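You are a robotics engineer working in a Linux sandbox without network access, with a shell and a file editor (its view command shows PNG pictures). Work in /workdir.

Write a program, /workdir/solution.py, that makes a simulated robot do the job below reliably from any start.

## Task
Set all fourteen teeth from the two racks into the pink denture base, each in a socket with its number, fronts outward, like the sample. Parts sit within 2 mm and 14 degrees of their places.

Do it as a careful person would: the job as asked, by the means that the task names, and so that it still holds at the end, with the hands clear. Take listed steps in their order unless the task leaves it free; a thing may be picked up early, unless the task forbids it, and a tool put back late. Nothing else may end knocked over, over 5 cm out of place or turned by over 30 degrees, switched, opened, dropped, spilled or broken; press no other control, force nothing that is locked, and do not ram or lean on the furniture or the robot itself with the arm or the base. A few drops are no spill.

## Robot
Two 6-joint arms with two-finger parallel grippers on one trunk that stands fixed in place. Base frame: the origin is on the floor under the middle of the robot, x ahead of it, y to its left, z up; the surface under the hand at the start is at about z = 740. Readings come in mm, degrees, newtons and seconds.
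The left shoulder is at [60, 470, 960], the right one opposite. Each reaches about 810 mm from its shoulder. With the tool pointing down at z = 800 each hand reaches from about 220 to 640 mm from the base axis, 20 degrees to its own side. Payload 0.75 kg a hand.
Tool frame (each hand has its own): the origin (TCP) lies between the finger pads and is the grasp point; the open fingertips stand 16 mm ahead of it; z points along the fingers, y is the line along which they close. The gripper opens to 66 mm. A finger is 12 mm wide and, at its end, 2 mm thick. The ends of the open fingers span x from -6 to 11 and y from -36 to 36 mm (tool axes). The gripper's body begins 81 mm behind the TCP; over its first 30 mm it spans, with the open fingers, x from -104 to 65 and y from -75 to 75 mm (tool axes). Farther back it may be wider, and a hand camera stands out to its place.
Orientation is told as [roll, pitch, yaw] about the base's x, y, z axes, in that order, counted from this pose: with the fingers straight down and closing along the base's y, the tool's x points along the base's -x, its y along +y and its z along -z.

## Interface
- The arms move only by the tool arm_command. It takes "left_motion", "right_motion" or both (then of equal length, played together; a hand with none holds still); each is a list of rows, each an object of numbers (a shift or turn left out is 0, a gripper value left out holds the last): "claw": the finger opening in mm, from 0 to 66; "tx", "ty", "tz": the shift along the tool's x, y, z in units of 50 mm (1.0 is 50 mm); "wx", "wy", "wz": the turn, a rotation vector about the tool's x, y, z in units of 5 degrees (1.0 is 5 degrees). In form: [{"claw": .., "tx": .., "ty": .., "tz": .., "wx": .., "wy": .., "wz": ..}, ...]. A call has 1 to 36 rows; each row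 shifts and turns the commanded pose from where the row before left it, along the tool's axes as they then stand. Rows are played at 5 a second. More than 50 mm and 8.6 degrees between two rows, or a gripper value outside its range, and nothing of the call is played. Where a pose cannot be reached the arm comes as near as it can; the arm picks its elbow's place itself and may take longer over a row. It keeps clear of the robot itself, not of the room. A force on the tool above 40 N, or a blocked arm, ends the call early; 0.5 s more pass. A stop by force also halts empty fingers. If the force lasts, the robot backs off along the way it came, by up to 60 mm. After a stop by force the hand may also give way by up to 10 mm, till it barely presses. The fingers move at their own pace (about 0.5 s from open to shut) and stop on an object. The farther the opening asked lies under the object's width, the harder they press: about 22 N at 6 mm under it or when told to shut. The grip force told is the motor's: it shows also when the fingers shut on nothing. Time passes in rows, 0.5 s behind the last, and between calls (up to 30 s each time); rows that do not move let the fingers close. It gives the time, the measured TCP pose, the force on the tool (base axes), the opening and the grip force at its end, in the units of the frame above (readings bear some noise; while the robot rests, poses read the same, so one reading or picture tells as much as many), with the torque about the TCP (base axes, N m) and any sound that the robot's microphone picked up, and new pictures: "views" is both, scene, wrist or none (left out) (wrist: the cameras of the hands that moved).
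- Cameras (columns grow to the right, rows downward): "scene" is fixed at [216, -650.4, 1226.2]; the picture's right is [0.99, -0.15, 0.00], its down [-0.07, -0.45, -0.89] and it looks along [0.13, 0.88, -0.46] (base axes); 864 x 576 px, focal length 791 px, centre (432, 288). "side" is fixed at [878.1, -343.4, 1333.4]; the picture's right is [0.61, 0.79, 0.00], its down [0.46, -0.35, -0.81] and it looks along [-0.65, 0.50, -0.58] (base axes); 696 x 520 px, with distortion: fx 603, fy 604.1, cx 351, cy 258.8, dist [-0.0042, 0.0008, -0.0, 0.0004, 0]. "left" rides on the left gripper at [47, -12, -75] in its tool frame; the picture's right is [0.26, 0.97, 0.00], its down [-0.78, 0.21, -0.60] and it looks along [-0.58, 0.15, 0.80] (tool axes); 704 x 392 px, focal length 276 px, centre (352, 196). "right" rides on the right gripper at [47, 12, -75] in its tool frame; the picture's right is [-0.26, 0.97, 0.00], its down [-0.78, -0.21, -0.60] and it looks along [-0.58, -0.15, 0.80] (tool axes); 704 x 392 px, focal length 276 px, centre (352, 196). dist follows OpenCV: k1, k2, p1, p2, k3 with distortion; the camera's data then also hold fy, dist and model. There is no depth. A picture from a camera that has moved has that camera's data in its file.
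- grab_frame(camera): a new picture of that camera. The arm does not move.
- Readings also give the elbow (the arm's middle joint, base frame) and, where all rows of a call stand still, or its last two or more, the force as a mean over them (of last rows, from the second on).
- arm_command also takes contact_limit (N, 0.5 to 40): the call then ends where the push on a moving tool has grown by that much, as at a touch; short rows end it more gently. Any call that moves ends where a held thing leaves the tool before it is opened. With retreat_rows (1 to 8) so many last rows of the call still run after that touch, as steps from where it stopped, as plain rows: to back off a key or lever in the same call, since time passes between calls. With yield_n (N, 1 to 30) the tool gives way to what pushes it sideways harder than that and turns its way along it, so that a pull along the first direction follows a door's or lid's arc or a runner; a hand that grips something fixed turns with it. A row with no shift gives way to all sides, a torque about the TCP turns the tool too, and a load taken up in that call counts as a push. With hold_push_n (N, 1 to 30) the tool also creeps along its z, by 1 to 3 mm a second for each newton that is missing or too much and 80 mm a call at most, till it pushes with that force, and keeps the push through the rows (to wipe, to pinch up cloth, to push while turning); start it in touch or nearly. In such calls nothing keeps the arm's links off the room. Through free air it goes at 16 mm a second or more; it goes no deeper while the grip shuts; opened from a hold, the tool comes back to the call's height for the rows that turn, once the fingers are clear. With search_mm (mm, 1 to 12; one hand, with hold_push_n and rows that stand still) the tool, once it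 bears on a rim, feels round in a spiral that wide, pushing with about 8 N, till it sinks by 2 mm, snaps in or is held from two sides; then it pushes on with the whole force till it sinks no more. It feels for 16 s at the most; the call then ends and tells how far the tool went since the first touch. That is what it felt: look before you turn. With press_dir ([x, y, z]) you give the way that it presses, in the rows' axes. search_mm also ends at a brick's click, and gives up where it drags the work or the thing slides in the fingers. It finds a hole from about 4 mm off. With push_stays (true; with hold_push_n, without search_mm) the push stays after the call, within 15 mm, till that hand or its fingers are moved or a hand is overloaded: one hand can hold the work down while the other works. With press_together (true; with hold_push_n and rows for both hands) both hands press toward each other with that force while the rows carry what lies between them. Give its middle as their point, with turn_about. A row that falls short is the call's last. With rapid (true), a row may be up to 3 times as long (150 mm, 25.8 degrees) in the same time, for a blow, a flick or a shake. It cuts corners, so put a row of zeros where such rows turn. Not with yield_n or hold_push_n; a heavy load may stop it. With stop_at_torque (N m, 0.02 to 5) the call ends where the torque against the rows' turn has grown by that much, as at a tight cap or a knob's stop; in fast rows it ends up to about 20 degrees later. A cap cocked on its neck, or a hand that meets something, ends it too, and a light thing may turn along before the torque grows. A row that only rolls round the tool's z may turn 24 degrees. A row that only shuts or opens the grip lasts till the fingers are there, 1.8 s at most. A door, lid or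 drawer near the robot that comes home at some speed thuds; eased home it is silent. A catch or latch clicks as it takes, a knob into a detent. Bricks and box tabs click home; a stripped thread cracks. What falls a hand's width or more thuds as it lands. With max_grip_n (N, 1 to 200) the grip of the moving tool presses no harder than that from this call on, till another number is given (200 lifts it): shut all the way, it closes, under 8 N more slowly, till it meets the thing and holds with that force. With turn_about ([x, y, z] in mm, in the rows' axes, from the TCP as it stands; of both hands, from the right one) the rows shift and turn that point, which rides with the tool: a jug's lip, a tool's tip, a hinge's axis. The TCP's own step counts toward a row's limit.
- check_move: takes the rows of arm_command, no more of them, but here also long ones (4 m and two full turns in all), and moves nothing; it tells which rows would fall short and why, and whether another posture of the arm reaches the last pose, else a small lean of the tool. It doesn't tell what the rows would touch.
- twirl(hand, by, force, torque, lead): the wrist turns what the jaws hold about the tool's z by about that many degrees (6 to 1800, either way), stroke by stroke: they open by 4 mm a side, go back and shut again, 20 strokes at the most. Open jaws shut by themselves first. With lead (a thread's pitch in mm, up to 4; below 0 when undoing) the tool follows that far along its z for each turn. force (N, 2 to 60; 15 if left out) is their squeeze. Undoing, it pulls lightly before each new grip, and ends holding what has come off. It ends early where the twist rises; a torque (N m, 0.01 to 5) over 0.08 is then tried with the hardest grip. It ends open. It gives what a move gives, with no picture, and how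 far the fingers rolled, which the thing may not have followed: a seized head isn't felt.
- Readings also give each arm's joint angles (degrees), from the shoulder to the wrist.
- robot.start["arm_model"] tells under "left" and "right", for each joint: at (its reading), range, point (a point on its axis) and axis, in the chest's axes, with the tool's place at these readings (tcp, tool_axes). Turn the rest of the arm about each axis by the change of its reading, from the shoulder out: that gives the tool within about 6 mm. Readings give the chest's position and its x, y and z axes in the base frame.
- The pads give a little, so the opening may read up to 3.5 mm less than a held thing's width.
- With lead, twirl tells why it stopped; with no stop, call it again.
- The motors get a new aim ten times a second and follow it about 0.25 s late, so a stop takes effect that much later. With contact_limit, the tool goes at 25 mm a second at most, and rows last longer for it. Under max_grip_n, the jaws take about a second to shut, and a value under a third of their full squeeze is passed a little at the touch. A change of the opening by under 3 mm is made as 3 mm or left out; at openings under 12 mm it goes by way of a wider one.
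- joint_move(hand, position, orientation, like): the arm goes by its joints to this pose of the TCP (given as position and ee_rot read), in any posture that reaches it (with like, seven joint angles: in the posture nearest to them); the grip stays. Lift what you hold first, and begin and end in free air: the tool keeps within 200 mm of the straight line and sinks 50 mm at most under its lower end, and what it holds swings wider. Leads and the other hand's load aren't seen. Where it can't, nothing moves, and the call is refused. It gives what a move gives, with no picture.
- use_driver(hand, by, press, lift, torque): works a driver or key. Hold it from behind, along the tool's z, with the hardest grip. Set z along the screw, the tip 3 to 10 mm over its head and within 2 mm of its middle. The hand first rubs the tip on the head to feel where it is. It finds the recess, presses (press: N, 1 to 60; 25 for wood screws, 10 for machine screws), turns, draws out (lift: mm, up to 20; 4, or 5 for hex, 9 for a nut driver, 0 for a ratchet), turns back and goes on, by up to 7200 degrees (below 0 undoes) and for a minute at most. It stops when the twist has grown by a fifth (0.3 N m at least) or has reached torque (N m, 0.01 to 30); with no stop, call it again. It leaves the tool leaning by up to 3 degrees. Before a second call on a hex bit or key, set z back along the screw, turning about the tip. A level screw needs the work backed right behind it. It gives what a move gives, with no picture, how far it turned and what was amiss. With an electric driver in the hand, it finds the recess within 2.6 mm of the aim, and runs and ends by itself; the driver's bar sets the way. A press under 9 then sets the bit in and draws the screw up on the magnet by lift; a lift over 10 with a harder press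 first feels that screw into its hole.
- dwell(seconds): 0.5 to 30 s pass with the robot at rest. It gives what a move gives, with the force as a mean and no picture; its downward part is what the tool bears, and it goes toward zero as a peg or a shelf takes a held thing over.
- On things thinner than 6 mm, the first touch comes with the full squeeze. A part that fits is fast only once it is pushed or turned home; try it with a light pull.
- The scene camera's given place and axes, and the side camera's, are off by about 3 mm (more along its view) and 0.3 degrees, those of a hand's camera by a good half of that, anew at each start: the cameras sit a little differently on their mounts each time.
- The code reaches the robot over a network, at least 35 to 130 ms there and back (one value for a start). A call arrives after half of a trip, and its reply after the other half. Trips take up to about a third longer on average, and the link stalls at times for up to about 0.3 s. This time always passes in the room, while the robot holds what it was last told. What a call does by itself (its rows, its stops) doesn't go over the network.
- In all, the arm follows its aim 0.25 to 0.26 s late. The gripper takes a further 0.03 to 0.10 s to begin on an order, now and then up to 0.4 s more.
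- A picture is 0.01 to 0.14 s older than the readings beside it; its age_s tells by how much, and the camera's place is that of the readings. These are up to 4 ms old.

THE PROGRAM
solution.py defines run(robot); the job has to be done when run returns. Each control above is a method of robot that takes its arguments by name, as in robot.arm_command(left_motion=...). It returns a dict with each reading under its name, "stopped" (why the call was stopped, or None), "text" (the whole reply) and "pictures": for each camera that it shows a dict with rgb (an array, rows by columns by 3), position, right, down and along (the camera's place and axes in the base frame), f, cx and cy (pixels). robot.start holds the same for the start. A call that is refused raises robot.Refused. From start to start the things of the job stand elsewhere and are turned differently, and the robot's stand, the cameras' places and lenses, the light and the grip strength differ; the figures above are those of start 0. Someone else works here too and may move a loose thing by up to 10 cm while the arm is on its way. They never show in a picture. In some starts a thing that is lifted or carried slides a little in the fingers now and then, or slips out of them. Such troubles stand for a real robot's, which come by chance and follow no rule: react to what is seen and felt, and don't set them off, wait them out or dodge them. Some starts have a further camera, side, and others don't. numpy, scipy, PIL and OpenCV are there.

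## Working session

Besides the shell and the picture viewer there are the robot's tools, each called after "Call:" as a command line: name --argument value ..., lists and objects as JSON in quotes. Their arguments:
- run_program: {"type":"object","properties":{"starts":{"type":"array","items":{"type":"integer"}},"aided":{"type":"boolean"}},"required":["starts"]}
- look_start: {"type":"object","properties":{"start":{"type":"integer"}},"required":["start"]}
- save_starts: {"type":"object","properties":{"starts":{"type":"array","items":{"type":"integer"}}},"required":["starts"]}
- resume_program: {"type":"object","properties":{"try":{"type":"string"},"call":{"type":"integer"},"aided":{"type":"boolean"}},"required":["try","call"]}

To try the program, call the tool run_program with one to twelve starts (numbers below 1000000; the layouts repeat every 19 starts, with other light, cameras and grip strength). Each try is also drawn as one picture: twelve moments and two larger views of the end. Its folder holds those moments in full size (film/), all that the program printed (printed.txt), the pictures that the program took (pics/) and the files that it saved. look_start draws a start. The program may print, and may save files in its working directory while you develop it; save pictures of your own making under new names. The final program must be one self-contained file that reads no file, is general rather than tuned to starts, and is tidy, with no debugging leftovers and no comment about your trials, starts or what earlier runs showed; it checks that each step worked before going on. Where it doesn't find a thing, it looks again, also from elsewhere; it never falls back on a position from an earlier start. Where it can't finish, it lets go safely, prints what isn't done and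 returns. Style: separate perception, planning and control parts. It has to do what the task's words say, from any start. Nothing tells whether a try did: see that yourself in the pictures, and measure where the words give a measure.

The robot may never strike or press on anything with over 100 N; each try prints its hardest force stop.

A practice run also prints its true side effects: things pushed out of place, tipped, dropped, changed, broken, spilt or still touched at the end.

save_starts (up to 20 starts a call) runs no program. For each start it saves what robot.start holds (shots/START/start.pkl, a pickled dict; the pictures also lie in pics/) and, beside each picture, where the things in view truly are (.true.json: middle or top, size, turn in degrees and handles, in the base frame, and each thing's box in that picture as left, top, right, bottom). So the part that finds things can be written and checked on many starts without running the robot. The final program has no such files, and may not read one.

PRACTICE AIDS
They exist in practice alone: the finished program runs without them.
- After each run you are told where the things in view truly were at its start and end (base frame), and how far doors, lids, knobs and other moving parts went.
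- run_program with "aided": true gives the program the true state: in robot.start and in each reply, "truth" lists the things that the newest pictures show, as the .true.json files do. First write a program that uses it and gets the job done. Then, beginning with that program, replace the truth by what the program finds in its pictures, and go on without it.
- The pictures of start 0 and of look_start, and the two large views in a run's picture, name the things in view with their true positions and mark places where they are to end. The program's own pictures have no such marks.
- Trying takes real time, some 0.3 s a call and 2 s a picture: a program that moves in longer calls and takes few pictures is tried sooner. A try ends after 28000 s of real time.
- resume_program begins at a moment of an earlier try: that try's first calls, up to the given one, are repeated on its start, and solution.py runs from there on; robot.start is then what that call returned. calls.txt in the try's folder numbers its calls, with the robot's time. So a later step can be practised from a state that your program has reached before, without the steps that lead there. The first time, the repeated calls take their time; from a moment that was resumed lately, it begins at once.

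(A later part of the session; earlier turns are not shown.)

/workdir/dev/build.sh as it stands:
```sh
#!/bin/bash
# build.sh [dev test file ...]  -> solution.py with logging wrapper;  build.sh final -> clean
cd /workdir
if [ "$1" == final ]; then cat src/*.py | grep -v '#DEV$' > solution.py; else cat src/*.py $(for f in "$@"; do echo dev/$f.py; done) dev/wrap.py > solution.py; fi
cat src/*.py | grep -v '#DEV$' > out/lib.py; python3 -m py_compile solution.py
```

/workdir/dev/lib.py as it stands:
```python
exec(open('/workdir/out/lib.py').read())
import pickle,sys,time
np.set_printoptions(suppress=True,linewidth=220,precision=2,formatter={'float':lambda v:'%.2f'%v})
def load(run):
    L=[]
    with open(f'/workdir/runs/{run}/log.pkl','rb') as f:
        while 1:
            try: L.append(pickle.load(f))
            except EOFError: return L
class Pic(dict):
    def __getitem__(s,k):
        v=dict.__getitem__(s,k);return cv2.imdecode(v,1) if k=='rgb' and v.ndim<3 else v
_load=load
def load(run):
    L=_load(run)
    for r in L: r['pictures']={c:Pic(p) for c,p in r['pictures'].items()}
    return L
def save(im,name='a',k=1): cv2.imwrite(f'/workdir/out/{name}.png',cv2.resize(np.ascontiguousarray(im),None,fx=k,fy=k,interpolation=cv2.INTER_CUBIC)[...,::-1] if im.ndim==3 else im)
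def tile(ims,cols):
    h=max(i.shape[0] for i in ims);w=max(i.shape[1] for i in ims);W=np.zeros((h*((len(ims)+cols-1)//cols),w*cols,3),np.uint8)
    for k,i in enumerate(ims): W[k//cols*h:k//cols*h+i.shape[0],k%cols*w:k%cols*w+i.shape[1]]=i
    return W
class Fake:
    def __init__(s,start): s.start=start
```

```bash
cd /workdir; cat src/m_arm.py; cat dev/wrap.py; cat dev/g3.py; cat dev/sm.sh
```

```text
# ======================================================================================
# Control: one arm
# ======================================================================================

TRAVEL_Z = RIM_Z + 34       # the gripper crosses the table no lower than this


class Trouble(Exception):
    """A step did not work."""


class Arm:
    """Moves one arm to true poses in spite of the sag and friction of its joints.

    Friction holds a joint still until its aim is a dead band away.  So a joint that is to
    move is aimed that much beyond its goal, and every move ends with all aims set back to
    the middles of their bands, where nothing creeps.
    """

    SAG = np.array([0, 0.0030, 0.0015, 0, 0, 0])        # degrees for each millimetre of lever
    BAND = np.array([0.15, 1.33, 0.38, 0.14, 0.20, 0.16])
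    BIAS = np.array([0, -0.1, -0.05, 0, 0.03, 0])
    LEEWAY = np.array([0.06, 0.22, 0.15, 0.1, 0.12, 0.1])       # by how much bands and biases may be relearnt

    def __init__(self, robot, hand):
        self.robot, self.hand = robot, hand
        self.chain = Chain(robot.start['arm_model'][hand], np.array(robot.start['chest position']))
        self.parked = np.array([np.copysign(10, -self.chain.shoulder[1]), 0, 108, 0, 72, 0])
        self.band, self.bias = self.BAND, self.BIAS
        self.claw = WIDE_OPEN       # the opening last asked for
        self.shut = False           # whether that was meant to grip something
        self.read(robot.start)
        self.aim = self.measured
        self.rows = 0               # since the aim was last known exactly; it drifts a little with each
        self.calibration = Calibration(self.chain, inverse(self.measured) @ camera_pose(robot.start['pictures'][hand]))

    @property
    def tool(self):
        return self.calibration.tool(self.joints)

    @property
    def holding(self):
        return self.shut and self.opening > self.claw + EMPTY

    def read(self, reply):
        rotation = Rotation.from_euler('xyz', reply[f'{self.hand}_ee_rot'], degrees=True).as_matrix()
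        self.measured = pose(rotation, reply[f'{self.hand}_position']) @ FINGERS_DOWN
        self.joints = self.chain.solve(self.measured)
        self.opening, self.force = reply[f'{self.hand}_width'], reply[f'{self.hand}_force']
        self.reply = reply

    def view(self):
        """The view of the hand's camera from where it stands."""
        picture = (self.reply.get('pictures') or {}).get(self.hand)
        if picture is None:
            picture = self.robot.grab_frame(camera=self.hand)['pictures'][self.hand]
        return View(picture, self.calibration, self.joints, self.opening)

    def jump(self, joints):
        """Go by the robot's own joint move, which also makes its aim known exactly."""
        aim = self.chain.tool(joints)
        angles = Rotation.from_matrix((aim @ inverse(FINGERS_DOWN))[:3, :3]).as_euler('xyz', degrees=True)
        self.read(self.robot.joint_move(hand=self.hand, position=aim[:3, 3].tolist(), orientation=angles.tolist()))
        self.aim, self.rows = aim, 0

    def play(self, aims, opening=None, shut=False, look=False, **options):
        """Send a row for each set of joint aims; an opening goes with the first."""
        most_mm, most_degrees = (140, 24) if options.get('rapid') else (48, 8.2)
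        rows = []
        for aim in self.chain.tool(np.array(aims)):
            step = step_of(inverse(self.aim) @ aim)
            count = int(max(length(step[:3]) / most_mm, length(step[3:]) / most_degrees)) + 1
            for index in range(count):
                travel = step[:3] @ motion(step * index / count)[:3, :3]
                values = np.r_[travel / 50, step[3:] / 5] / count
                rows.append(dict(zip(('tx', 'ty', 'tz', 'wx', 'wy', 'wz'), values.tolist())))
            self.aim = aim
        self.rows += len(rows)
        if opening is not None:
            rows[0]['claw'] = self.claw = min(float(opening), WIDE_OPEN)
            self.shut = shut
        while rows:
            part, rows = rows[:36], rows[36:]
            views = 'wrist' if look and not rows else 'none'
            self.read(self.robot.arm_command(**{f'{self.hand}_motion': part}, views=views, **options))
            if self.reply['stopped']:
                self.aim = self.measured
                raise Trouble(f"the {self.hand} arm stopped: {self.reply['stopped']}")

    def resting_aim(self, joints):
        return joints - self.SAG * self.chain.levers(joints) - self.bias

    def learn(self, goal, way):
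        """Correct the bands and biases by how the joints, going some way, have missed a goal."""
        miss = np.clip(self.joints - goal, -0.4, 0.4)
        self.bias = self.BIAS + np.clip(self.bias - self.BIAS + np.where(way, 0.12, 0.3) * miss, -self.LEEWAY, self.LEEWAY)
        self.band = self.BAND + np.clip(self.band - self.BAND - 0.08 * way * miss, -self.LEEWAY, self.LEEWAY)

    def follow(self, path, **options):
        """Pass through a list of joint angles and come to rest at the last."""
        aims, previous, way = [], self.joints, np.zeros(6)
        for joints in path:
            way = np.where(np.abs(joints - previous) > 0.02, np.sign(joints - previous), way)
            aims.append(self.resting_aim(joints) + way * self.band)
            previous = joints
        self.play(aims + [aims[-1], self.resting_aim(path[-1])], **options)
        if not options.get('rapid'):
            self.learn(path[-1], way)

    def travel(self, goal, **options):
        """Swing to some joint angles, over all that is on the table."""
        distance = length(self.chain.tool(goal)[:3, 3] - self.measured[:3, 3])
        count = int(max(distance / 45, np.abs(goal - self.joints).max() / 16)) + 3
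        share = (1 - np.cos(np.linspace(0, np.pi, count + 1)[1:, None])) / 2
        path = self.joints + share * (goal - self.joints)
        outline = np.vstack([finger_points(max(self.opening, options.get('opening', 0))), BODY_POINTS])
        for joints in path[:-1]:
            heights = carry(self.calibration.tool(joints), outline)[:, 2]
            joints[1] += max(TRAVEL_Z - heights.min(), 0) / self.chain.jacobian(joints, outline[heights.argmin()])[1, 2]
        self.follow(path, rapid=True, **options)

    def look_from(self, joints, opening=WIDE_OPEN):
        """The view from some joint angles; the fingers open unless they hold a tooth."""
        self.travel(joints, look=True, **({} if self.shut else {'opening': opening}))
        return self.view()

    def park(self):
        """Fold away on the arm's own side."""
        if np.abs(self.joints - self.parked).max() > 8:
            self.travel(self.parked)
            self.jump(self.parked)

    def glide(self, goal, pace=10.0, **options):
        """Take the tool straight to a true pose, pace millimetres to the row."""
        start = self.tool
        step = step_of(inverse(start) @ goal)
        count = int(max(length(step[:3]) / pace, length(step[3:]) / 6)) + 1
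        path = self.calibration.solve(start @ np.array([motion(step * index / count) for index in range(1, count + 1)]))
        self.follow(np.clip(path, *Chain.UTMOST), **options)

    def rise(self, height, pace=10.0, **options):
        self.glide(shift(0, 0, height) @ self.tool, pace, **options)

    def nudge(self, change):
        """Turn some joints a little while friction holds the others."""
        goal, way = np.clip(self.joints + change, *Chain.UTMOST), np.sign(change)
        rest = self.resting_aim(goal)
        self.play([rest + way * self.band] * 2 + [rest])
        self.learn(goal, way)

    def slope(self, point):
        """The way a point of the tool goes for each millimetre that the shoulder alone lifts it."""
        swing = self.chain.jacobian(self.joints, point)[1]
        return swing / swing[2]

    def sink(self, point, level, press=5.0, further=0.0):
        """Lower a point of the tool to a level by the shoulder alone, which keeps it on a known line.

        It stops short where it bears on something, with its aim at most press millimetres further down.
        Meeting nothing, it feels its way further down by small steps.
        """
        shoulder, rate = np.eye(6)[1], -self.chain.jacobian(self.joints, point)[1, 2]
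        aim, asked = self.resting_aim(self.joints) + shoulder * self.band, carry(self.tool, point)[2]
        for most in (6, 3, 3, 3, 3, 3, 3):
            height, force = carry(self.tool, point)[2], self.force[2]
            note('  sink', '%.1f %.1f F%.1f' % (height - level, asked - level, self.force[2]))  #DEV
            if height < level - further + 0.7 or force > 7.5 or height - asked > (press if force > 5.2 else press + 3):
                break
            step = np.clip(height - level, 1.2, most)
            aim, asked = aim + shoulder * step / rate, asked - step
            self.play([aim] * 2)

    def settle(self, point, target, level, height, along=UP, tries=12):
        """Bring a point of the tool within height of a target, and within level of a line through it.

        Returns by how much it is left off that line.
        """
        start = self.joints
        for remaining in range(tries, -1, -1):
            error = target - carry(self.tool, point)
            beside = (error - along * error[2])[:2]
            if not remaining or np.abs(self.joints - start).max() > 4 or (length(beside) <= level and abs(error[2]) <= height):
                return length(beside)
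            swings = self.chain.jacobian(self.joints, point)
            flat = (swings - along * swings[:, 2:])[:, :2]
            second = max((4, 3, 2), key=lambda joint: abs(np.linalg.det(unit(flat[[0, joint]]))) + (0.25 * joint - 1))
            if abs(error[2]) > 0.8 * height:
                used, angles = [0, 1, second], np.linalg.solve(swings[[0, 1, second]].T, error)
            else:
                used, angles = [0, second], np.linalg.solve(flat[[0, second]].T, beside)
            change = np.zeros(6)
            change[used] = np.clip(angles * (np.abs(angles) * length(swings[used]) > 0.6 * level), -3, 3)
            self.nudge(change)

    def rest(self, opening=None, shut=False):
        """Stop pressing on anything; with an opening, move the fingers alone."""
        self.play([self.resting_aim(self.joints)] * 2, opening, shut)

    def grip(self, opening):
        self.rest(opening, shut=True)

    def release(self, by):
        self.rest(self.opening + by)




# ---- development wrapper
import pickle as _pk, sys as _sys, time as _time, traceback as _tb, resource as _rs
np.set_printoptions(suppress=True,linewidth=220,precision=2,formatter={'float':lambda v:'%.1f'%v})
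CAP=3300
class _Log:
    def __init__(s,r):
        s.r=r;s.start=r.start;s.Refused=r.Refused;s.f=open('log.pkl','wb');s.k=open('keep.pkl','wb');s.n=0;s.t=0;s.truth=[];s.put('start',{},r.start)
    def put(s,name,kw,rep):
        d={k:v for k,v in rep.items()};d['pictures']={c:dict(p,rgb=cv2.imencode('.png',np.asarray(p['rgb']))[1]) for c,p in (rep.get('pictures') or {}).items()};d['call']=name;d['kw']=kw
        for p in (rep.get('pictures') or {}).values(): p['n']=s.n
        s.t=rep.get('time',s.t)
        if rep.get('truth'): s.truth=rep['truth']
        _pk.dump(d,s.f);s.f.flush()
        if rep.get('stopped') or 'reach' in rep.get('text','') or 'sound' in rep.get('text',''): print('#%d'%s.n,'STOP',rep.get('stopped'),[l for l in rep['text'].split('\n') if 'reach' in l or 'sound' in l],flush=True)
    def __getattr__(s,name):
        def call(**kw):
            if s.t>CAP: raise RuntimeError('time cap')
            rep=getattr(s.r,name)(**kw);s.n+=1;s.put(name,kw,rep);return rep
        return call
_run=run;_vi=View.__init__
def _init(s,p,*a): _vi(s,p,*a);s.n=p.get('n')
View.__init__=_init
_TR=[]
def note(*a):
    if a[0]=='TROUBLE':
        _TR.append(1)
        if len(_TR)>22: print(*a);raise RuntimeError('too many troubles')
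    print('#%d t%.0f'%(_R.n,_R.t),*a,flush=True)
def true_of(p,rel=False):
    T=[t for t in _R.truth if t['name'] in SHAPES]
    if not T: return ''
    t=min(T,key=lambda t:length(t['centre']-p));return '| TRUE %s d%s yaw %.0f tilt %.0f'%(t['name'][:7],np.array(t['centre'])-p,t['yaw'],t['tilt'])
def keep(tag,**kw):
    if 'views' in kw: kw['views']=[dict(n=v.n,hand='left' if v.calibration.chain.shoulder[1]>0 else 'right',joints=v.joints,opening=v.opening,cal=(v.calibration.values,v.calibration.nominal_mount)) for v in kw['views']]
    if kw.get('tooth') is not None: m=kw['tooth'];kw['tooth']=dict(vars(m),shape=m.shape.kind)
    _pk.dump(dict(tag=tag,n=_R.n,truth=_R.truth,**kw),_R.k);_R.k.flush()
def run(robot):
    global _R
    old=_sys.stdout;_sys.stdout=open('out.txt','w');t0=_time.time();c0=_time.process_time();_R=_Log(robot)
    try: _run(_R)
    except Exception: print(_tb.format_exc())
    finally:
        print('wall %.0f cpu %.0f mem %.0f'%(_time.time()-t0,_time.process_time()-c0,_rs.getrusage(0).ru_maxrss/1000));_sys.stdout.close();_sys.stdout=old;print(''.join(open('out.txt').readlines()[-3:])[-300:])
exec(open('/workdir/dev/lib.py').read())
LAY=pickle.load(open('out/lay.pkl','rb'))
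def lying_frame(t):
    sh=SHAPES[t['name']];f=turn('z',t['yaw'])@turn('x',t['tilt']);f[:3,3]=t['centre']-f[:3,2]*8;f[2,3]+=740-carry(f,sh.surface)[:,2].min();return f
for lay in eval(sys.argv[1]):
    st=pickle.load(open(f'shots/{lay}/start.pkl','rb'));arms=[Arm(Fake(st),h) for h in('left','right')];T=LAY[lay];b=next(t for t in T if 'base' in t['name'])
    z=np.zeros(MAP_POINTS.shape[:2],bool);bench=Bench(standing(*b['centre'][:2],RIM_Z,b['yaw']),z,z)
    for t in T:
        if t['name'] in SHAPES:
            m=upright(SHAPES[t['name']],t['centre'],t['yaw'])
            if t['tilt']>5: m.expected=lying_frame(t)
            else: bench.places.append(m.frame[:3,3])
            bench.loose.append(m)
    P=Planner(arms,bench);out=[];t0=time.time();reg=0
    for step in range(30):
        if not bench.loose: break
        mv=P.next_move()
        if mv is None: out.append('STUCK %s'%[(m.shape.kind,m.middle.round()) for m in bench.loose]);break
        mouth,rest=P.destination(mv);side=('s' if abs(mv.hold.tool[1,1])<.5 else 'f')+('~%.0f'%mv.hold.skew if mv.hold.skew>2 else '')
        if mouth is not None:
            out.append('%s%s:%s%s%+.0f/%.0f'%(mv.socket.name[0],mv.socket.name[2].upper(),mv.arm.hand[0],side,mv.hold.lean,min(room_to_sink(mv.hold,mouth,bench.filled)[0],9)));bench.filled.append(mv.socket);bench.loose.remove(mv.tooth)
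        elif rest is not None:
            out.append('[%s %s%s%+.0f%s]'%(mv.socket.name[0],mv.arm.hand[0],side,mv.hold.lean,' lay' if tilt_of(rest)>45 else ''));mv.tooth.expected=rest;reg+=1
            if tilt_of(rest)>140: out.append('TUMBLE');f=turn('z',heading(rest[:3,2]));f=f@turn('y',-tilt_of(rest)+82)@inverse(f)@pose(rest[:3,:3]);f[:3,3]=rest[:3,3];f[2,3]+=740-carry(f,mv.tooth.shape.surface)[:,2].min();mv.tooth.expected=f
        else: out.append('NONE');break
    print(lay,'reg',reg,'%.0fs'%(time.time()-t0),' '.join(out),flush=True)
    if bench.loose and len(sys.argv)>2:
        for tooth,socket in P.agenda():
            holds,ground=holds_of(tooth),Ground(bench,tooth);tk=P.table_costs(holds,tooth.frame[None],ground)[...,0];on=P.socket_costs(holds,socket,ground).min(-1);tools=tooth.frame@holds.tool
            print(tooth.shape.kind,tooth.middle,socket.name,'base gap %.0f'%gap(tooth.middle,bench.base[:3,3]),[round(gap(tooth.middle,a.chain.shoulder)) for a in arms],'take',tk.min(1),'put',on.min(1))
            S=strain(arms,tools);K=ground.clearances(tools,holds.approach)[0]
            print('   reachable',[(int(a),round(holds.lean[h]),round(K[h])) for a,h in np.argwhere(S<np.inf)])
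            fr,c=P.rests(tooth,holds,socket,ground);print(c.min(-1).round(),holds.lean.round(),holds.skew.round(),holds.width,bench.free_places())
            up=tilt_of(fr)<1;T=P.table_costs(holds,fr,ground);print('stand',T[...,up].min(-1),'lay',T[...,~up].min(-1))
#!/bin/bash
# sm.sh run from to : condensed log
awk -v a=${2:-0} -v b=${3:-99999} '{n=substr($1,2)+0; if ($1 ~ /^#/ && n>=a && n<=b) print}' /workdir/runs/$1/out.txt | grep -v ' circle \|   sink \| free 0.[0-2]\| hover 0.[3-9]\| sight \| STOP \|confirm u 0.[01]\|settled \[0.[0-9] 0' | sed -E 's/ t[0-9]+ / /; s/ \(the readings.*//; s/stopped in row//; s/ incisor//; s/\| TRUE/|/; s/the force on the tool passed its limit at//' | cut -c1-${W:-150}
```

```bash
cd /workdir; export OMP_NUM_THREADS=1; dev/build.sh; (timeout 500 python3 dev/g3.py "[3,9,12]" > out/g3a.txt 2>&1 &) ; timeout 500 python3 dev/g3.py "[0,5,10]" > out/g3b.txt 2>&1; sleep 20; cat out/g3a.txt out/g3b.txt
```

```text
3 reg 7 33s [2 rs+15] [7 rs+106 lay] [7 ls+39] 1L:ls+44/9 [2 rs+34] 5R:lf+39/8 2L:lf+8/5 [3 rs+15] [3 rs+34] 3L:lf+22/6 5L:ls+44/8 6R:lf+28/7 4L:lf+22/6 2R:ls+8/9 1R:lf+8/4 3R:lf+8/6 [4 ls+15] 4R:lf+8/4 7L:ls+8/9 6L:lf+8/9 7R:lf+8/9
9 reg 0 15s 7R:ls+51/4 3R:rf+39/6 7L:lf+44/7 1L:ls+39/9 1R:rf+44/5 2L:lf+28/5 3L:lf+22/6 6L:lf+34/8 4R:rf+34/8 5L:lf~15+28/5 4L:lf+22/6 5R:rf+34/6 6R:rf+39/5
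0 reg 0 15s 3L:ls+34/9 2R:rs+8/9 3R:lf+8/6 5L:lf+8/9 4L:lf+22/6 5R:ls+8/9 4R:rf+22/6 6R:rf+15/9 7L:lf+8/9 6L:lf+8/9 1L:ls+8/9 2L:rf+28/4 1R:lf+8/4 7R:lf+8/9
5 reg 1 17s 1R:rs+22/9 2R:lf+15/6 3R:lf+15/7 4R:lf~15+39/7 3L:ls+22/9 2L:lf~15+44/4 [1 lf+22] 1L:lf+28/4 5R:lf+15/5 4L:rf+15/9 5L:rf+15/5 6L:rf+44/7 7R:ls+8/9 6R:lf+15/8 7L:rf+8/9
10 reg 0 12s 7R:rf+34/8 5R:ls+34/8 2R:rs+28/9 3R:rf+22/6 4R:rf+22/6 6R:rf+15/9 5L:ls+15/9 7L:ls+22/9 1L:ls+8/9 1R:lf+8/4 2L:lf+8/5 3L:lf+8/6 4L:lf+8/4 6L:lf+8/9
```

```bash
cd /workdir; sleep 30; cat out/g3a.txt | tail -1; cp -r src out/src_017
```

```text
12 reg 4 22s [3 rs+28] 7R:rf~15+39/8 5R:rf+34/8 4R:rf~15+34/6 6R:rf+34/6 2R:rs+28/9 [1 ls-86 lay] [1 ls-150 lay] TUMBLE [1 ls+107 lay] 3R:rf+44/5 1L:rs+40/6 1R:lf+28/4 3L:ls+22/9 2L:rf+39/4 5L:ls+22/9 4L:rf+28/6 7L:ls+22/9 6L:rf~15+34/5
```

Call:
run_program --starts '[31,20,21,23,33,34]' --aided true

```text
start 31: the program ran to its end; ended at 1282 s after 651 calls; force stops 0; side effects: none; picture: runs/017_start31/film.png
truly, at the start (base frame, mm): pink denture base middle [511.0, 15.0, 772.0], turned -53.0 degrees; central incisor middle [537.0, 223.0, 743.0], turned -118.0 degrees; lateral incisor middle [370.0, 118.0, 748.0], turned -27.0 degrees; canine middle [399.0, -33.0, 749.0], turned 118.0 degrees; premolar middle [606.0, -30.0, 748.0], turned 27.0 degrees; premolar middle [396.0, 284.0, 748.0], turned 82.0 degrees; molar middle [378.0, 195.0, 748.0], turned 71.0 degrees; molar middle [402.0, 21.0, 748.0], turned -30.0 degrees; central incisor middle [602.0, 105.0, 749.0], turned -25.0 degrees; lateral incisor middle [606.0, -152.0, 748.0], turned -170.0 degrees; canine middle [473.0, -157.0, 749.0], turned 68.0 degrees; premolar middle [374.0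, -77.0, 748.0], turned 21.0 degrees; premolar middle [560.0, -246.0, 748.0], turned -42.0 degrees; molar middle [461.0, -221.0, 748.0], turned 19.0 degrees; molar middle [575.0, -119.0, 748.0], turned 84.0 degrees; tooth rack middle [577.0, 209.0, 746.0], turned -75.0 degrees
truly, at the end (base frame, mm): pink denture base middle [509.0, 15.0, 772.0], turned -52.0 degrees; central incisor middle [494.0, -3.0, 806.0], turned -40.0 degrees; lateral incisor middle [500.0, -7.0, 805.0], turned -19.0 degrees; canine middle [486.0, 18.0, 806.0], turned -103.0 degrees; premolar middle [523.0, -5.0, 805.0], turned 19.0 degrees; premolar middle [493.0, 32.0, 805.0], turned -123.0 degrees; molar middle [505.0, 46.0, 805.0], turned -138.0 degrees; molar middle [498.0, 39.0, 805.0], turned -131.0 degrees; central incisor middle [488.0, 3.0, 806.0], turned -64.0 degrees; lateral incisor middle [486.0, 11.0, 805.0], turned -84.0 degrees; canine middle [508.0, -9.0, 806.0], turned 0.0 degrees; premolar middle [489.0, 25.0, 805.0], turned -115.0 degrees; premolar middle [517.0, -7.0, 811.0], turned 21.0 degrees; molar middle [530.0, -2.0, 805.0], turned -152.0 degrees; molar middle [539.0, 3.0, 805.0], turned 36.0 degrees; sample denture middle [508.0, -325.0, 760.0], turned -90.0 degrees
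truly, parts that move: dial turns from 0 (shut) to 355 (open) degrees: 0 at the start, 0 to 0 on the way, 0 at the end; kitchen scale tare button slides from 0 (shut) to 2 (open) mm: -0 at the start, -0 to -0 on the way, -0 at the end
#647 t1274 inspected | TRUE molar d[-2.4 3.5 -0.1] yaw -131 tilt 0
All fourteen teeth are set.
wall 1264 cpu 206 mem 324

start 20: the program ran to its end; ended at 1545 s after 720 calls; force stops 0; side effects: none; picture: runs/017_start20/film.png
truly, at the start (base frame, mm): pink denture base middle [449.0, 97.0, 772.0], turned 93.0 degrees; central incisor middle [503.0, 1.0, 749.0], turned -63.0 degrees; lateral incisor middle [294.0, -49.0, 748.0], turned 110.0 degrees; canine middle [612.0, 247.0, 749.0], turned -93.0 degrees; premolar middle [309.0, 98.0, 748.0], turned -107.0 degrees; molar middle [320.0, 22.0, 748.0], turned -15.0 degrees; molar middle [353.0, 158.0, 748.0], turned -86.0 degrees; central incisor middle [294.0, -197.0, 749.0], turned -66.0 degrees; lateral incisor middle [488.0, -163.0, 748.0], turned 36.0 degrees; canine middle [461.0, -103.0, 749.0], turned 124.0 degrees; premolar middle [471.0, -80.0, 748.0], turned -87.0 degrees; premolar middle [493.0, 206.0, 748.0], turned 95.0 degrees; molar middle [478.0, -5.0, 748.0], turned 84.0 degrees; molar middle [338.0, -76.0, 748.0], turned -26.0 degrees; tooth rack middle [420.0, -100.0, 746.0], turned -90.0 degrees; sample denture middle [408.0, -275.0, 760.0], turned -90.0 degrees
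truly, at the end (base frame, mm): pink denture base middle [449.0, 97.0, 772.0], turned 93.0 degrees; central incisor middle [473.0, 102.0, 806.0], turned 105.0 degrees; lateral incisor middle [470.0, 87.0, 805.0], turned 60.0 degrees; canine middle [466.0, 80.0, 806.0], turned 41.0 degrees; premolar middle [457.0, 118.0, 805.0], turned -24.0 degrees; premolar middle [453.0, 73.0, 805.0], turned 21.0 degrees; molar middle [444.0, 71.0, 805.0], turned -167.0 degrees; molar middle [442.0, 123.0, 805.0], turned -8.0 degrees; central incisor middle [473.0, 94.0, 806.0], turned 81.0 degrees; lateral incisor middle [469.0, 110.0, 805.0], turned 123.0 degrees; canine middle [464.0, 115.0, 806.0], turned 144.0 degrees; premolar middle [459.0, 76.0, 805.0], turned -151.0 degrees; premolar middle [450.0, 121.0, 805.0], turned 164.0 degrees; molar middle [431.0, 123.0, 805.0], turned -3.0 degrees; molar middle [434.0, 69.0, 805.0], turned 7.0 degrees; sample denture middle [408.0, -275.0, 760.0], turned -90.0 degrees
truly, parts that move: dial turns from 0 (shut) to 355 (open) degrees: 0 at the start, 0 to 0 on the way, 0 at the end; kitchen scale tare button slides from 0 (shut) to 2 (open) mm: -0 at the start, -0 to -0 on the way, -0 at the end
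#716 t1538 inspected | TRUE molar d[-0.2 0.2 -0.1] yaw -3 tilt 0
All fourteen teeth are set.
wall 1450 cpu 261 mem 335

start 21: the program ran to its end; ended at 1823 s after 876 calls; force stops 0; side effects: none; picture: runs/017_start21/film.png
truly, at the start (base frame, mm): pink denture base middle [373.0, 63.0, 772.0], turned 85.0 degrees; central incisor middle [569.0, -6.0, 749.0], turned -122.0 degrees; lateral incisor middle [537.0, -239.0, 748.0], turned -174.0 degrees; canine middle [404.0, -88.0, 749.0], turned 1.0 degrees; premolar middle [543.0, 308.0, 748.0], turned -156.0 degrees; premolar middle [412.0, 263.0, 748.0], turned -16.0 degrees; molar middle [405.0, 225.0, 748.0], turned 145.0 degrees; molar middle [568.0, 208.0, 748.0], turned -151.0 degrees; central incisor middle [551.0, -99.0, 749.0], turned 3.0 degrees; lateral incisor middle [512.0, 22.0, 748.0], turned -11.0 degrees; canine middle [408.0, -186.0, 749.0], turned 154.0 degrees; premolar middle [354.0, -160.0, 748.0], turned 110.0 degrees; premolar middle [487.0, 43.0, 748.0], turned -128.0 degrees; molar middle [459.0, 34.0, 748.0], turned -76.0 degrees; molar middle [489.0, 94.0, 748.0], turned 167.0 degrees; tooth rack middle [470.0, 190.0, 746.0], turned -90.0 degrees
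truly, at the end (base frame, mm): pink denture base middle [377.0, 62.0, 772.0], turned 81.0 degrees; central incisor middle [399.0, 54.0, 806.0], turned 69.0 degrees; lateral incisor middle [399.0, 70.0, 805.0], turned 114.0 degrees; canine middle [390.0, 42.0, 806.0], turned 30.0 degrees; premolar middle [383.0, 84.0, 805.0], turned -28.0 degrees; premolar middle [389.0, 81.0, 805.0], turned -36.0 degrees; molar middle [357.0, 37.0, 805.0], turned 176.0 degrees; molar middle [365.0, 91.0, 805.0], turned -13.0 degrees; central incisor middle [401.0, 62.0, 806.0], turned 93.0 degrees; lateral incisor middle [395.0, 47.0, 805.0], turned 48.0 degrees; canine middle [395.0, 76.0, 806.0], turned 133.0 degrees; premolar middle [383.0, 55.0, 798.0], turned 16.0 degrees; premolar middle [376.0, 38.0, 805.0], turned 10.0 degrees; molar middle [375.0, 88.0, 805.0], turned -19.0 degrees; molar middle [489.0, 94.0, 748.0], turned 167.0 degrees; sample denture middle [458.0, -325.0, 760.0], turned -90.0 degrees
truly, parts that move: dial turns from 0 (shut) to 355 (open) degrees: 0 at the start, 0 to 0 on the way, 0 at the end; kitchen scale tare button slides from 0 (shut) to 2 (open) mm: -0 at the start, -0 to -0 on the way, -0 at the end
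Recovering: the fingers could not be brought round the premolar.
Not done: no tooth is seen to be set in socket 6 left, 4 left.
wall 2057 cpu 345 mem 305

start 23: the program ran to its end; ended at 1441 s after 751 calls; force stops 0; side effects: none; picture: runs/017_start23/film.png
truly, at the start (base frame, mm): pink denture base middle [476.0, 6.0, 772.0], turned -78.0 degrees; central incisor middle [326.0, -26.0, 749.0], turned -57.0 degrees; lateral incisor middle [508.0, 127.0, 748.0], turned 122.0 degrees; canine middle [434.0, 336.0, 749.0], turned 81.0 degrees; premolar middle [543.0, 92.0, 748.0], turned -128.0 degrees; premolar middle [343.0, 162.0, 748.0], turned -14.0 degrees; molar middle [370.0, 161.0, 748.0], turned 80.0 degrees; molar middle [569.0, 370.0, 748.0], turned -150.0 degrees; central incisor middle [369.0, -153.0, 749.0], turned -134.0 degrees; lateral incisor middle [373.0, 12.0, 748.0], turned 41.0 degrees; canine middle [409.0, 98.0, 749.0], turned -135.0 degrees; premolar middle [536.0, 143.0, 748.0], turned 34.0 degrees; premolar middle [363.0, 67.0, 748.0], turned 70.0 degrees; molar middle [556.0, -218.0, 748.0], turned 3.0 degrees; molar middle [380.0, -94.0, 748.0], turned -147.0 degrees; tooth rack middle [470.0, -150.0, 746.0], turned -90.0 degrees
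truly, at the end (base frame, mm): pink denture base middle [474.0, 5.0, 772.0], turned -76.0 degrees; central incisor middle [450.0, 3.0, 806.0], turned -88.0 degrees; lateral incisor middle [452.0, 11.0, 805.0], turned -109.0 degrees; canine middle [463.0, -16.0, 806.0], turned -24.0 degrees; premolar middle [466.0, 27.0, 805.0], turned -147.0 degrees; premolar middle [478.0, -19.0, 805.0], turned 175.0 degrees; molar middle [484.0, 35.0, 805.0], turned -162.0 degrees; molar middle [474.0, 31.0, 805.0], turned -155.0 degrees; central incisor middle [453.0, -5.0, 806.0], turned -64.0 degrees; lateral incisor middle [457.0, -11.0, 805.0], turned -44.0 degrees; canine middle [455.0, 18.0, 806.0], turned -127.0 degrees; premolar middle [471.0, -18.0, 805.0], turned -12.0 degrees; premolar middle [460.0, 23.0, 805.0], turned 41.0 degrees; molar middle [497.0, -18.0, 805.0], turned 10.0 degrees; molar middle [487.0, -19.0, 805.0], turned -176.0 degrees; sample denture middle [458.0, -325.0, 760.0], turned -90.0 degrees
truly, parts that move: dial turns from 0 (shut) to 355 (open) degrees: 0 at the start, 0 to 0 on the way, 0 at the end; kitchen scale tare button slides from 0 (shut) to 2 (open) mm: -0 at the start, -0 to -0 on the way, -0 at the end
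#747 t1434 inspected | TRUE premola d[2.0 8.8 -0.1] yaw -12 tilt 0
All fourteen teeth are set.
wall 1401 cpu 235 mem 356

start 33: the program ran to its end; ended at 1460 s after 706 calls; force stops 0; side effects: none; picture: runs/017_start33/film.png
truly, at the start (base frame, mm): pink denture base middle [388.0, 4.0, 772.0], turned 98.0 degrees; central incisor middle [517.0, -112.0, 749.0], turned -177.0 degrees; lateral incisor middle [347.0, 91.0, 748.0], turned 83.0 degrees; canine middle [473.0, 19.0, 749.0], turned 3.0 degrees; premolar middle [556.0, 66.0, 748.0], turned -95.0 degrees; premolar middle [549.0, -21.0, 748.0], turned -7.0 degrees; molar middle [526.0, 172.0, 748.0], turned -4.0 degrees; molar middle [537.0, 253.0, 748.0], turned 9.0 degrees; central incisor middle [497.0, 18.0, 749.0], turned -25.0 degrees; lateral incisor middle [488.0, 50.0, 748.0], turned 157.0 degrees; canine middle [476.0, -44.0, 749.0], turned -29.0 degrees; premolar middle [510.0, -167.0, 748.0], turned -168.0 degrees; premolar middle [415.0, -116.0, 748.0], turned 87.0 degrees; molar middle [379.0, -210.0, 748.0], turned 14.0 degrees; molar middle [530.0, 25.0, 748.0], turned 166.0 degrees; tooth rack middle [470.0, -150.0, 746.0], turned -90.0 degrees
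truly, at the end (base frame, mm): pink denture base middle [387.0, 3.0, 772.0], turned 99.0 degrees; central incisor middle [410.0, 11.0, 806.0], turned 111.0 degrees; lateral incisor middle [409.0, -5.0, 805.0], turned 66.0 degrees; canine middle [400.0, 23.0, 806.0], turned 150.0 degrees; premolar middle [386.0, 27.0, 805.0], turned 170.0 degrees; premolar middle [393.0, 25.0, 805.0], turned -17.0 degrees; molar middle [367.0, 27.0, 805.0], turned -174.0 degrees; molar middle [377.0, 28.0, 805.0], turned -1.0 degrees; central incisor middle [411.0, 3.0, 806.0], turned 87.0 degrees; lateral incisor middle [405.0, 18.0, 805.0], turned 132.0 degrees; canine middle [405.0, -11.0, 806.0], turned 48.0 degrees; premolar middle [393.0, -20.0, 805.0], turned -152.0 degrees; premolar middle [399.0, -16.0, 805.0], turned 36.0 degrees; molar middle [385.0, -23.0, 805.0], turned -160.0 degrees; molar middle [375.0, -26.0, 805.0], turned -167.0 degrees; sample denture middle [458.0, -325.0, 760.0], turned -90.0 degrees
truly, parts that move: dial turns from 0 (shut) to 355 (open) degrees: 0 at the start, 0 to 0 on the way, 0 at the end; kitchen scale tare button slides from 0 (shut) to 2 (open) mm: -0 at the start, -0 to -0 on the way, -0 at the end
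#702 t1452 inspected | TRUE molar d[-1.6 -4.5 -0.1] yaw -167 tilt 0
All fourteen teeth are set.
wall 1451 cpu 286 mem 322

start 34: the program ran to its end; ended at 1050 s after 560 calls; force stops 0; side effects: none; picture: runs/017_start34/film.png
truly, at the start (base frame, mm): pink denture base middle [389.0, 87.0, 772.0], turned -87.0 degrees; central incisor middle [375.0, 281.0, 749.0], turned 60.0 degrees; lateral incisor middle [466.0, -7.0, 748.0], turned 35.0 degrees; canine middle [273.0, 122.0, 749.0], turned 93.0 degrees; premolar middle [345.0, 253.0, 748.0], turned 127.0 degrees; premolar middle [286.0, 364.0, 748.0], turned -11.0 degrees; molar middle [469.0, 212.0, 748.0], turned -103.0 degrees; molar middle [520.0, 322.0, 748.0], turned 112.0 degrees; central incisor middle [514.0, 17.0, 749.0], turned -145.0 degrees; lateral incisor middle [512.0, 111.0, 748.0], turned 130.0 degrees; canine middle [346.0, -55.0, 749.0], turned -89.0 degrees; premolar middle [476.0, -100.0, 748.0], turned -165.0 degrees; premolar middle [494.0, -15.0, 748.0], turned 140.0 degrees; molar middle [507.0, -213.0, 748.0], turned -66.0 degrees; molar middle [475.0, 47.0, 748.0], turned 92.0 degrees; tooth rack middle [420.0, 240.0, 746.0], turned -90.0 degrees
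truly, at the end (base frame, mm): pink denture base middle [389.0, 88.0, 772.0], turned -86.0 degrees; central incisor middle [365.0, 82.0, 806.0], turned -74.0 degrees; lateral incisor middle [369.0, 74.0, 805.0], turned -53.0 degrees; canine middle [372.0, 104.0, 806.0], turned -138.0 degrees; premolar middle [381.0, 66.0, 805.0], turned 157.0 degrees; premolar middle [385.0, 111.0, 805.0], turned -157.0 degrees; molar middle [393.0, 114.0, 805.0], turned 14.0 degrees; molar middle [403.0, 116.0, 805.0], turned -172.0 degrees; central incisor middle [365.0, 90.0, 806.0], turned -98.0 degrees; lateral incisor middle [368.0, 98.0, 805.0], turned -119.0 degrees; canine middle [374.0, 69.0, 806.0], turned -35.0 degrees; premolar middle [378.0, 108.0, 805.0], turned -150.0 degrees; premolar middle [388.0, 64.0, 805.0], turned 165.0 degrees; molar middle [407.0, 62.0, 805.0], turned 0.0 degrees; molar middle [396.0, 62.0, 805.0], turned -7.0 degrees; sample denture middle [408.0, -275.0, 760.0], turned -90.0 degrees
truly, parts that move: dial turns from 0 (shut) to 355 (open) degrees: 0 at the start, 0 to 0 on the way, 0 at the end; kitchen scale tare button slides from 0 (shut) to 2 (open) mm: -0 at the start, -0 to -0 on the way, -0 at the end
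#556 t1042 inspected | TRUE molar d[3.6 6.2 -0.1] yaw -172 tilt 0
All fourteen teeth are set.
wall 996 cpu 140 mem 293
```

```bash
cd /workdir; grep -n 'TROUBLE\|-----\|STRAY\|UNSEATED\|search\|put down' runs/017_start31/out.txt | cut -c1-170; echo; grep 'TROUBLE\|-----\|STRAY\|UNSEATED\|search\|put down' runs/017_start21/out.txt | cut -c1-170
```

```text
34:#86 t287 ----- premolar [608.2 -33.7 747.8] for 5 right right lean 39 skew 30  w 8.1
60:#116 t350 ----- canine [400.2 -35.9 748.8] for 3 left right lean 8 skew 0  w 6.5
66:#124 t364 put down [438.0 -94.0 740.0] yaw -150 tilt 0
72:#134 t382 ----- lateral incisor [372.6 117.6 748.1] for 2 right right lean 28 skew 0  w 5.4
75:#149 t410 TROUBLE the fingers could not be brought round the lateral incisor
77:#153 t417 ----- lateral incisor [373.5 117.8 748.1] for 2 right left lean 15 skew 0  w 5.4
84:#160 t430 put down [410.0 -38.0 740.0] yaw 15 tilt 0
90:#172 t458 ----- molar [460.9 -224.4 747.7] for 6 right right lean -26 skew 0  w 9.8
111:#196 t500 ----- molar [576.0 -123.0 747.7] for 7 right right lean 34 skew 0  w 9.8
134:#224 t542 ----- canine [436.5 -95.5 748.9] for 3 left left lean 34 skew 15  w 6.6
155:#256 t592 ----- premolar [399.6 283.2 747.8] for 5 left left lean 15 skew 0  w 5.9
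178:#282 t632 ----- premolar [374.7 -79.7 747.8] for 4 left right lean 22 skew 0  w 8.2
198:#321 t691 ----- premolar [560.4 -250.4 747.8] for 4 right right lean 34 skew 0  w 8.2
216:#352 t732 TROUBLE the right arm stopped: stopped in row 3 (right hand): the held thing left the tool; the commanded pose is now the measured one
229:#361 t754 ----- lateral incisor [407.8 -37.0 748.5] for 2 right right lean 28 skew 0  w 5.4
254:#386 t804 ----- central incisor [541.4 220.9 743.4] for 1 left left lean 105 skew 3  w 6.1
265:#399 t826 put down [460.0 207.0 744.8] yaw -33 tilt 105
270:#408 t844 ----- central incisor [463.2 215.4 742.7] for 1 left left lean -153 skew 0  w 7.1
279:#415 t863 put down [473.4 166.5 758.2] yaw -30 tilt 160
284:#424 t881 ----- central incisor [480.3 172.8 743.4] for 1 left left lean 50 skew 4  w 7.1
294:#432 t903 put down [474.0 112.0 740.0] yaw 0 tilt 0
299:#441 t923 ----- canine [472.7 -160.3 748.8] for 3 right right lean 39 skew 0 rolling w 6.9
328:#476 t983 ----- central incisor [472.0 115.5 748.9] for 1 right left lean 28 skew 0 rolling w 5.5
353:#505 t1041 ----- central incisor [605.6 102.7 748.4] for 1 left left lean 28 skew 0 rolling w 5.5
375:#528 t1077 ----- lateral incisor [607.2 -155.8 748.1] for 2 left right lean 34 skew 0 rolling w 5.9
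396:#560 t1128 ----- molar [380.8 194.5 747.8] for 7 left left lean 22 skew 0  w 9.0
418:#591 t1176 ----- molar [404.1 18.9 747.7] for 6 left right lean 8 skew 0  w 9.0
424:#599 t1191 put down [414.0 -112.0 740.0] yaw 135 tilt 0
430:#609 t1210 ----- molar [412.2 -113.8 747.5] for 6 left right lean 34 skew 0  w 9.8
449:#639 t1255 TROUBLE the right arm stopped: stopped in row 4 (right hand): the held thing left the tool; the commanded pose is now the measured one

#86 t279 ----- lateral incisor [533.5 -244.1 748.1] for 2 right right lean 22 skew 15  w 5.5
#118 t337 ----- canine [404.2 -189.6 748.8] for 3 right right lean 15 skew 0  w 6.5
#127 t354 put down [468.0 -28.0 740.0] yaw 120 tilt 0
#138 t374 ----- central incisor [567.8 -9.8 748.4] for 1 left left lean 39 skew 0  w 7.1
#147 t396 put down [396.0 178.0 740.0] yaw 90 tilt 0
#156 t416 ----- canine [466.7 -28.8 748.0] for 3 right left lean 22 skew 0 rolling w 6.9
#179 t454 ----- molar [404.2 223.2 747.7] for 7 left left lean 8 skew 0  w 9.0
#199 t486 ----- molar [567.7 204.8 747.8] for 7 right left lean 8 skew 0  w 9.8
#222 t525 ----- premolar [543.3 305.3 747.7] for 5 right left lean 8 skew 0  w 8.2
#242 t557 ----- premolar [411.4 260.8 747.8] for 4 right left lean 8 skew 0  w 8.2
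#269 t598 ----- molar [456.8 31.4 747.7] for 6 right left lean 8 skew 0  w 9.8
#294 t638 ----- central incisor [396.8 179.1 748.7] for 1 left left lean 8 skew 0  w 7.1
#319 t676 ----- central incisor [548.8 -102.3 748.4] for 1 right right lean 28 skew 0 rolling w 5.5
#351 t727 ----- lateral incisor [510.1 19.3 748.1] for 2 left left lean 22 skew 0 rolling w 5.9
#378 t772 ----- canine [400.8 -90.9 748.8] for 3 left right lean 15 skew 0 rolling w 6.9
#416 t842 ----- premolar [350.7 -163.2 747.8] for 4 left right lean 15 skew 0  w 8.2
#442 t885 ----- premolar [485.8 40.2 747.8] for 5 left left lean 28 skew 15  w 8.3
#469 t932 STRAY premolar [375.7 55.9 798.4] yaw 75 tilt 89 u 0.27 lead 1.66 | TRUE premola d[2.3 2.1 -0.4] yaw 0 tilt 89
#469 t932 ----- premolar [375.7 55.9 798.4] for 4 left left lean -47 skew 2  w 8.2
#475 t969 TROUBLE the fingers could not be brought round the premolar
#479 t975 ----- premolar [376.5 54.2 798.4] for 4 left left lean 53 skew 2  w 8.2
#495 t999 TROUBLE the fingers could not be brought round the premolar
#499 t1005 ----- premolar [376.7 55.7 798.4] for 4 left left lean 53 skew 10  w 8.2
#515 t1028 TROUBLE the fingers could not be brought round the premolar
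#519 t1035 ----- premolar [376.8 55.6 798.4] for 4 left left lean -47 skew 2  w 8.2
#521 t1041 TROUBLE the premolar is no longer where it was
#525 t1048 search [376.4 57.9 811.8] ['premolar']
#534 t1073 STRAY premolar [377.1 55.4 798.6] yaw 84 tilt 87 u 0.23 lead 1.76 | TRUE premola d[1.9 2.6 -0.6] yaw 56 tilt 87
#534 t1073 ----- premolar [377.1 55.4 798.6] for 4 left left lean 51 skew 10  w 8.2
#541 t1114 TROUBLE the fingers could not be brought round the premolar
#545 t1121 ----- premolar [376.8 55.3 798.6] for 4 left left lean 57 skew 10  w 8.2
#561 t1144 TROUBLE the fingers could not be brought round the premolar
#565 t1151 ----- premolar [377.2 55.1 798.6] for 4 left left lean -45 skew 10  w 8.2
#572 t1162 TROUBLE the premolar is no longer where it was
#576 t1169 search [376.5 55.1 801.9] ['premolar']
#604 t1264 STRAY premolar [376.4 55.9 798.6] yaw 85 tilt 85 u 0.26 lead 1.57 | TRUE premola d[2.6 2.1 -0.6] yaw 57 tilt 87
#604 t1264 ----- premolar [376.4 55.9 798.6] for 4 left left lean -63 skew 2  w 8.2
#620 t1316 TROUBLE the fingers could not be brought round the premolar
#624 t1322 ----- premolar [377.6 54.7 798.6] for 4 left left lean 85 skew 2  w 8.2
#640 t1345 TROUBLE the fingers could not be brought round the premolar
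#644 t1352 ----- premolar [378.8 54.3 798.6] for 4 left left lean -85 skew 2  w 8.2
#660 t1375 TROUBLE the fingers could not be brought round the premolar
#664 t1382 ----- premolar [379.7 54.7 798.6] for 4 left left lean 110 skew 10  w 8.2
#666 t1388 TROUBLE the premolar is no longer where it was
#670 t1395 search [379.6 65.8 809.9] ['premolar']
#715 t1552 STRAY premolar [379.8 54.5 798.8] yaw 86 tilt 86 u 0.26 lead 1.57 | TRUE premola d[2.2 2.5 -0.8] yaw 56 tilt 87
#715 t1552 ----- premolar [379.8 54.5 798.8] for 4 left right lean 128 skew 2  w 8.2
#733 t1607 TROUBLE the fingers could not be brought round the premolar
#737 t1614 ----- premolar [379.6 54.3 798.8] for 4 left left lean -44 skew 10  w 8.2
#751 t1635 TROUBLE the fingers could not be brought round the premolar
#755 t1642 ----- premolar [380.4 54.1 798.8] for 4 left left lean -64 skew 2  w 8.2
#771 t1665 TROUBLE the fingers could not be brought round the premolar
#775 t1672 ----- premolar [380.3 54.0 798.8] for 4 left left lean 86 skew 2  w 8.2
#791 t1694 TROUBLE the fingers could not be brought round the premolar
#795 t1701 ----- premolar [379.6 53.1 798.8] for 4 left left lean -86 skew 2  w 8.2
#811 t1724 TROUBLE the fingers could not be brought round the premolar
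#815 t1732 ----- premolar [380.2 53.3 798.8] for 4 left right lean -111 skew 2  w 8.2
#831 t1755 TROUBLE the fingers could not be brought round the premolar
#835 t1762 ----- premolar [380.1 52.9 798.8] for 4 left left lean 111 skew 2  w 8.2
#851 t1785 TROUBLE the fingers could not be brought round the premolar
#855 t1792 ----- premolar [379.9 52.6 798.8] for 4 left left lean 50 skew 10  w 8.2
#871 t1815 TROUBLE the fingers could not be brought round the premolar
```

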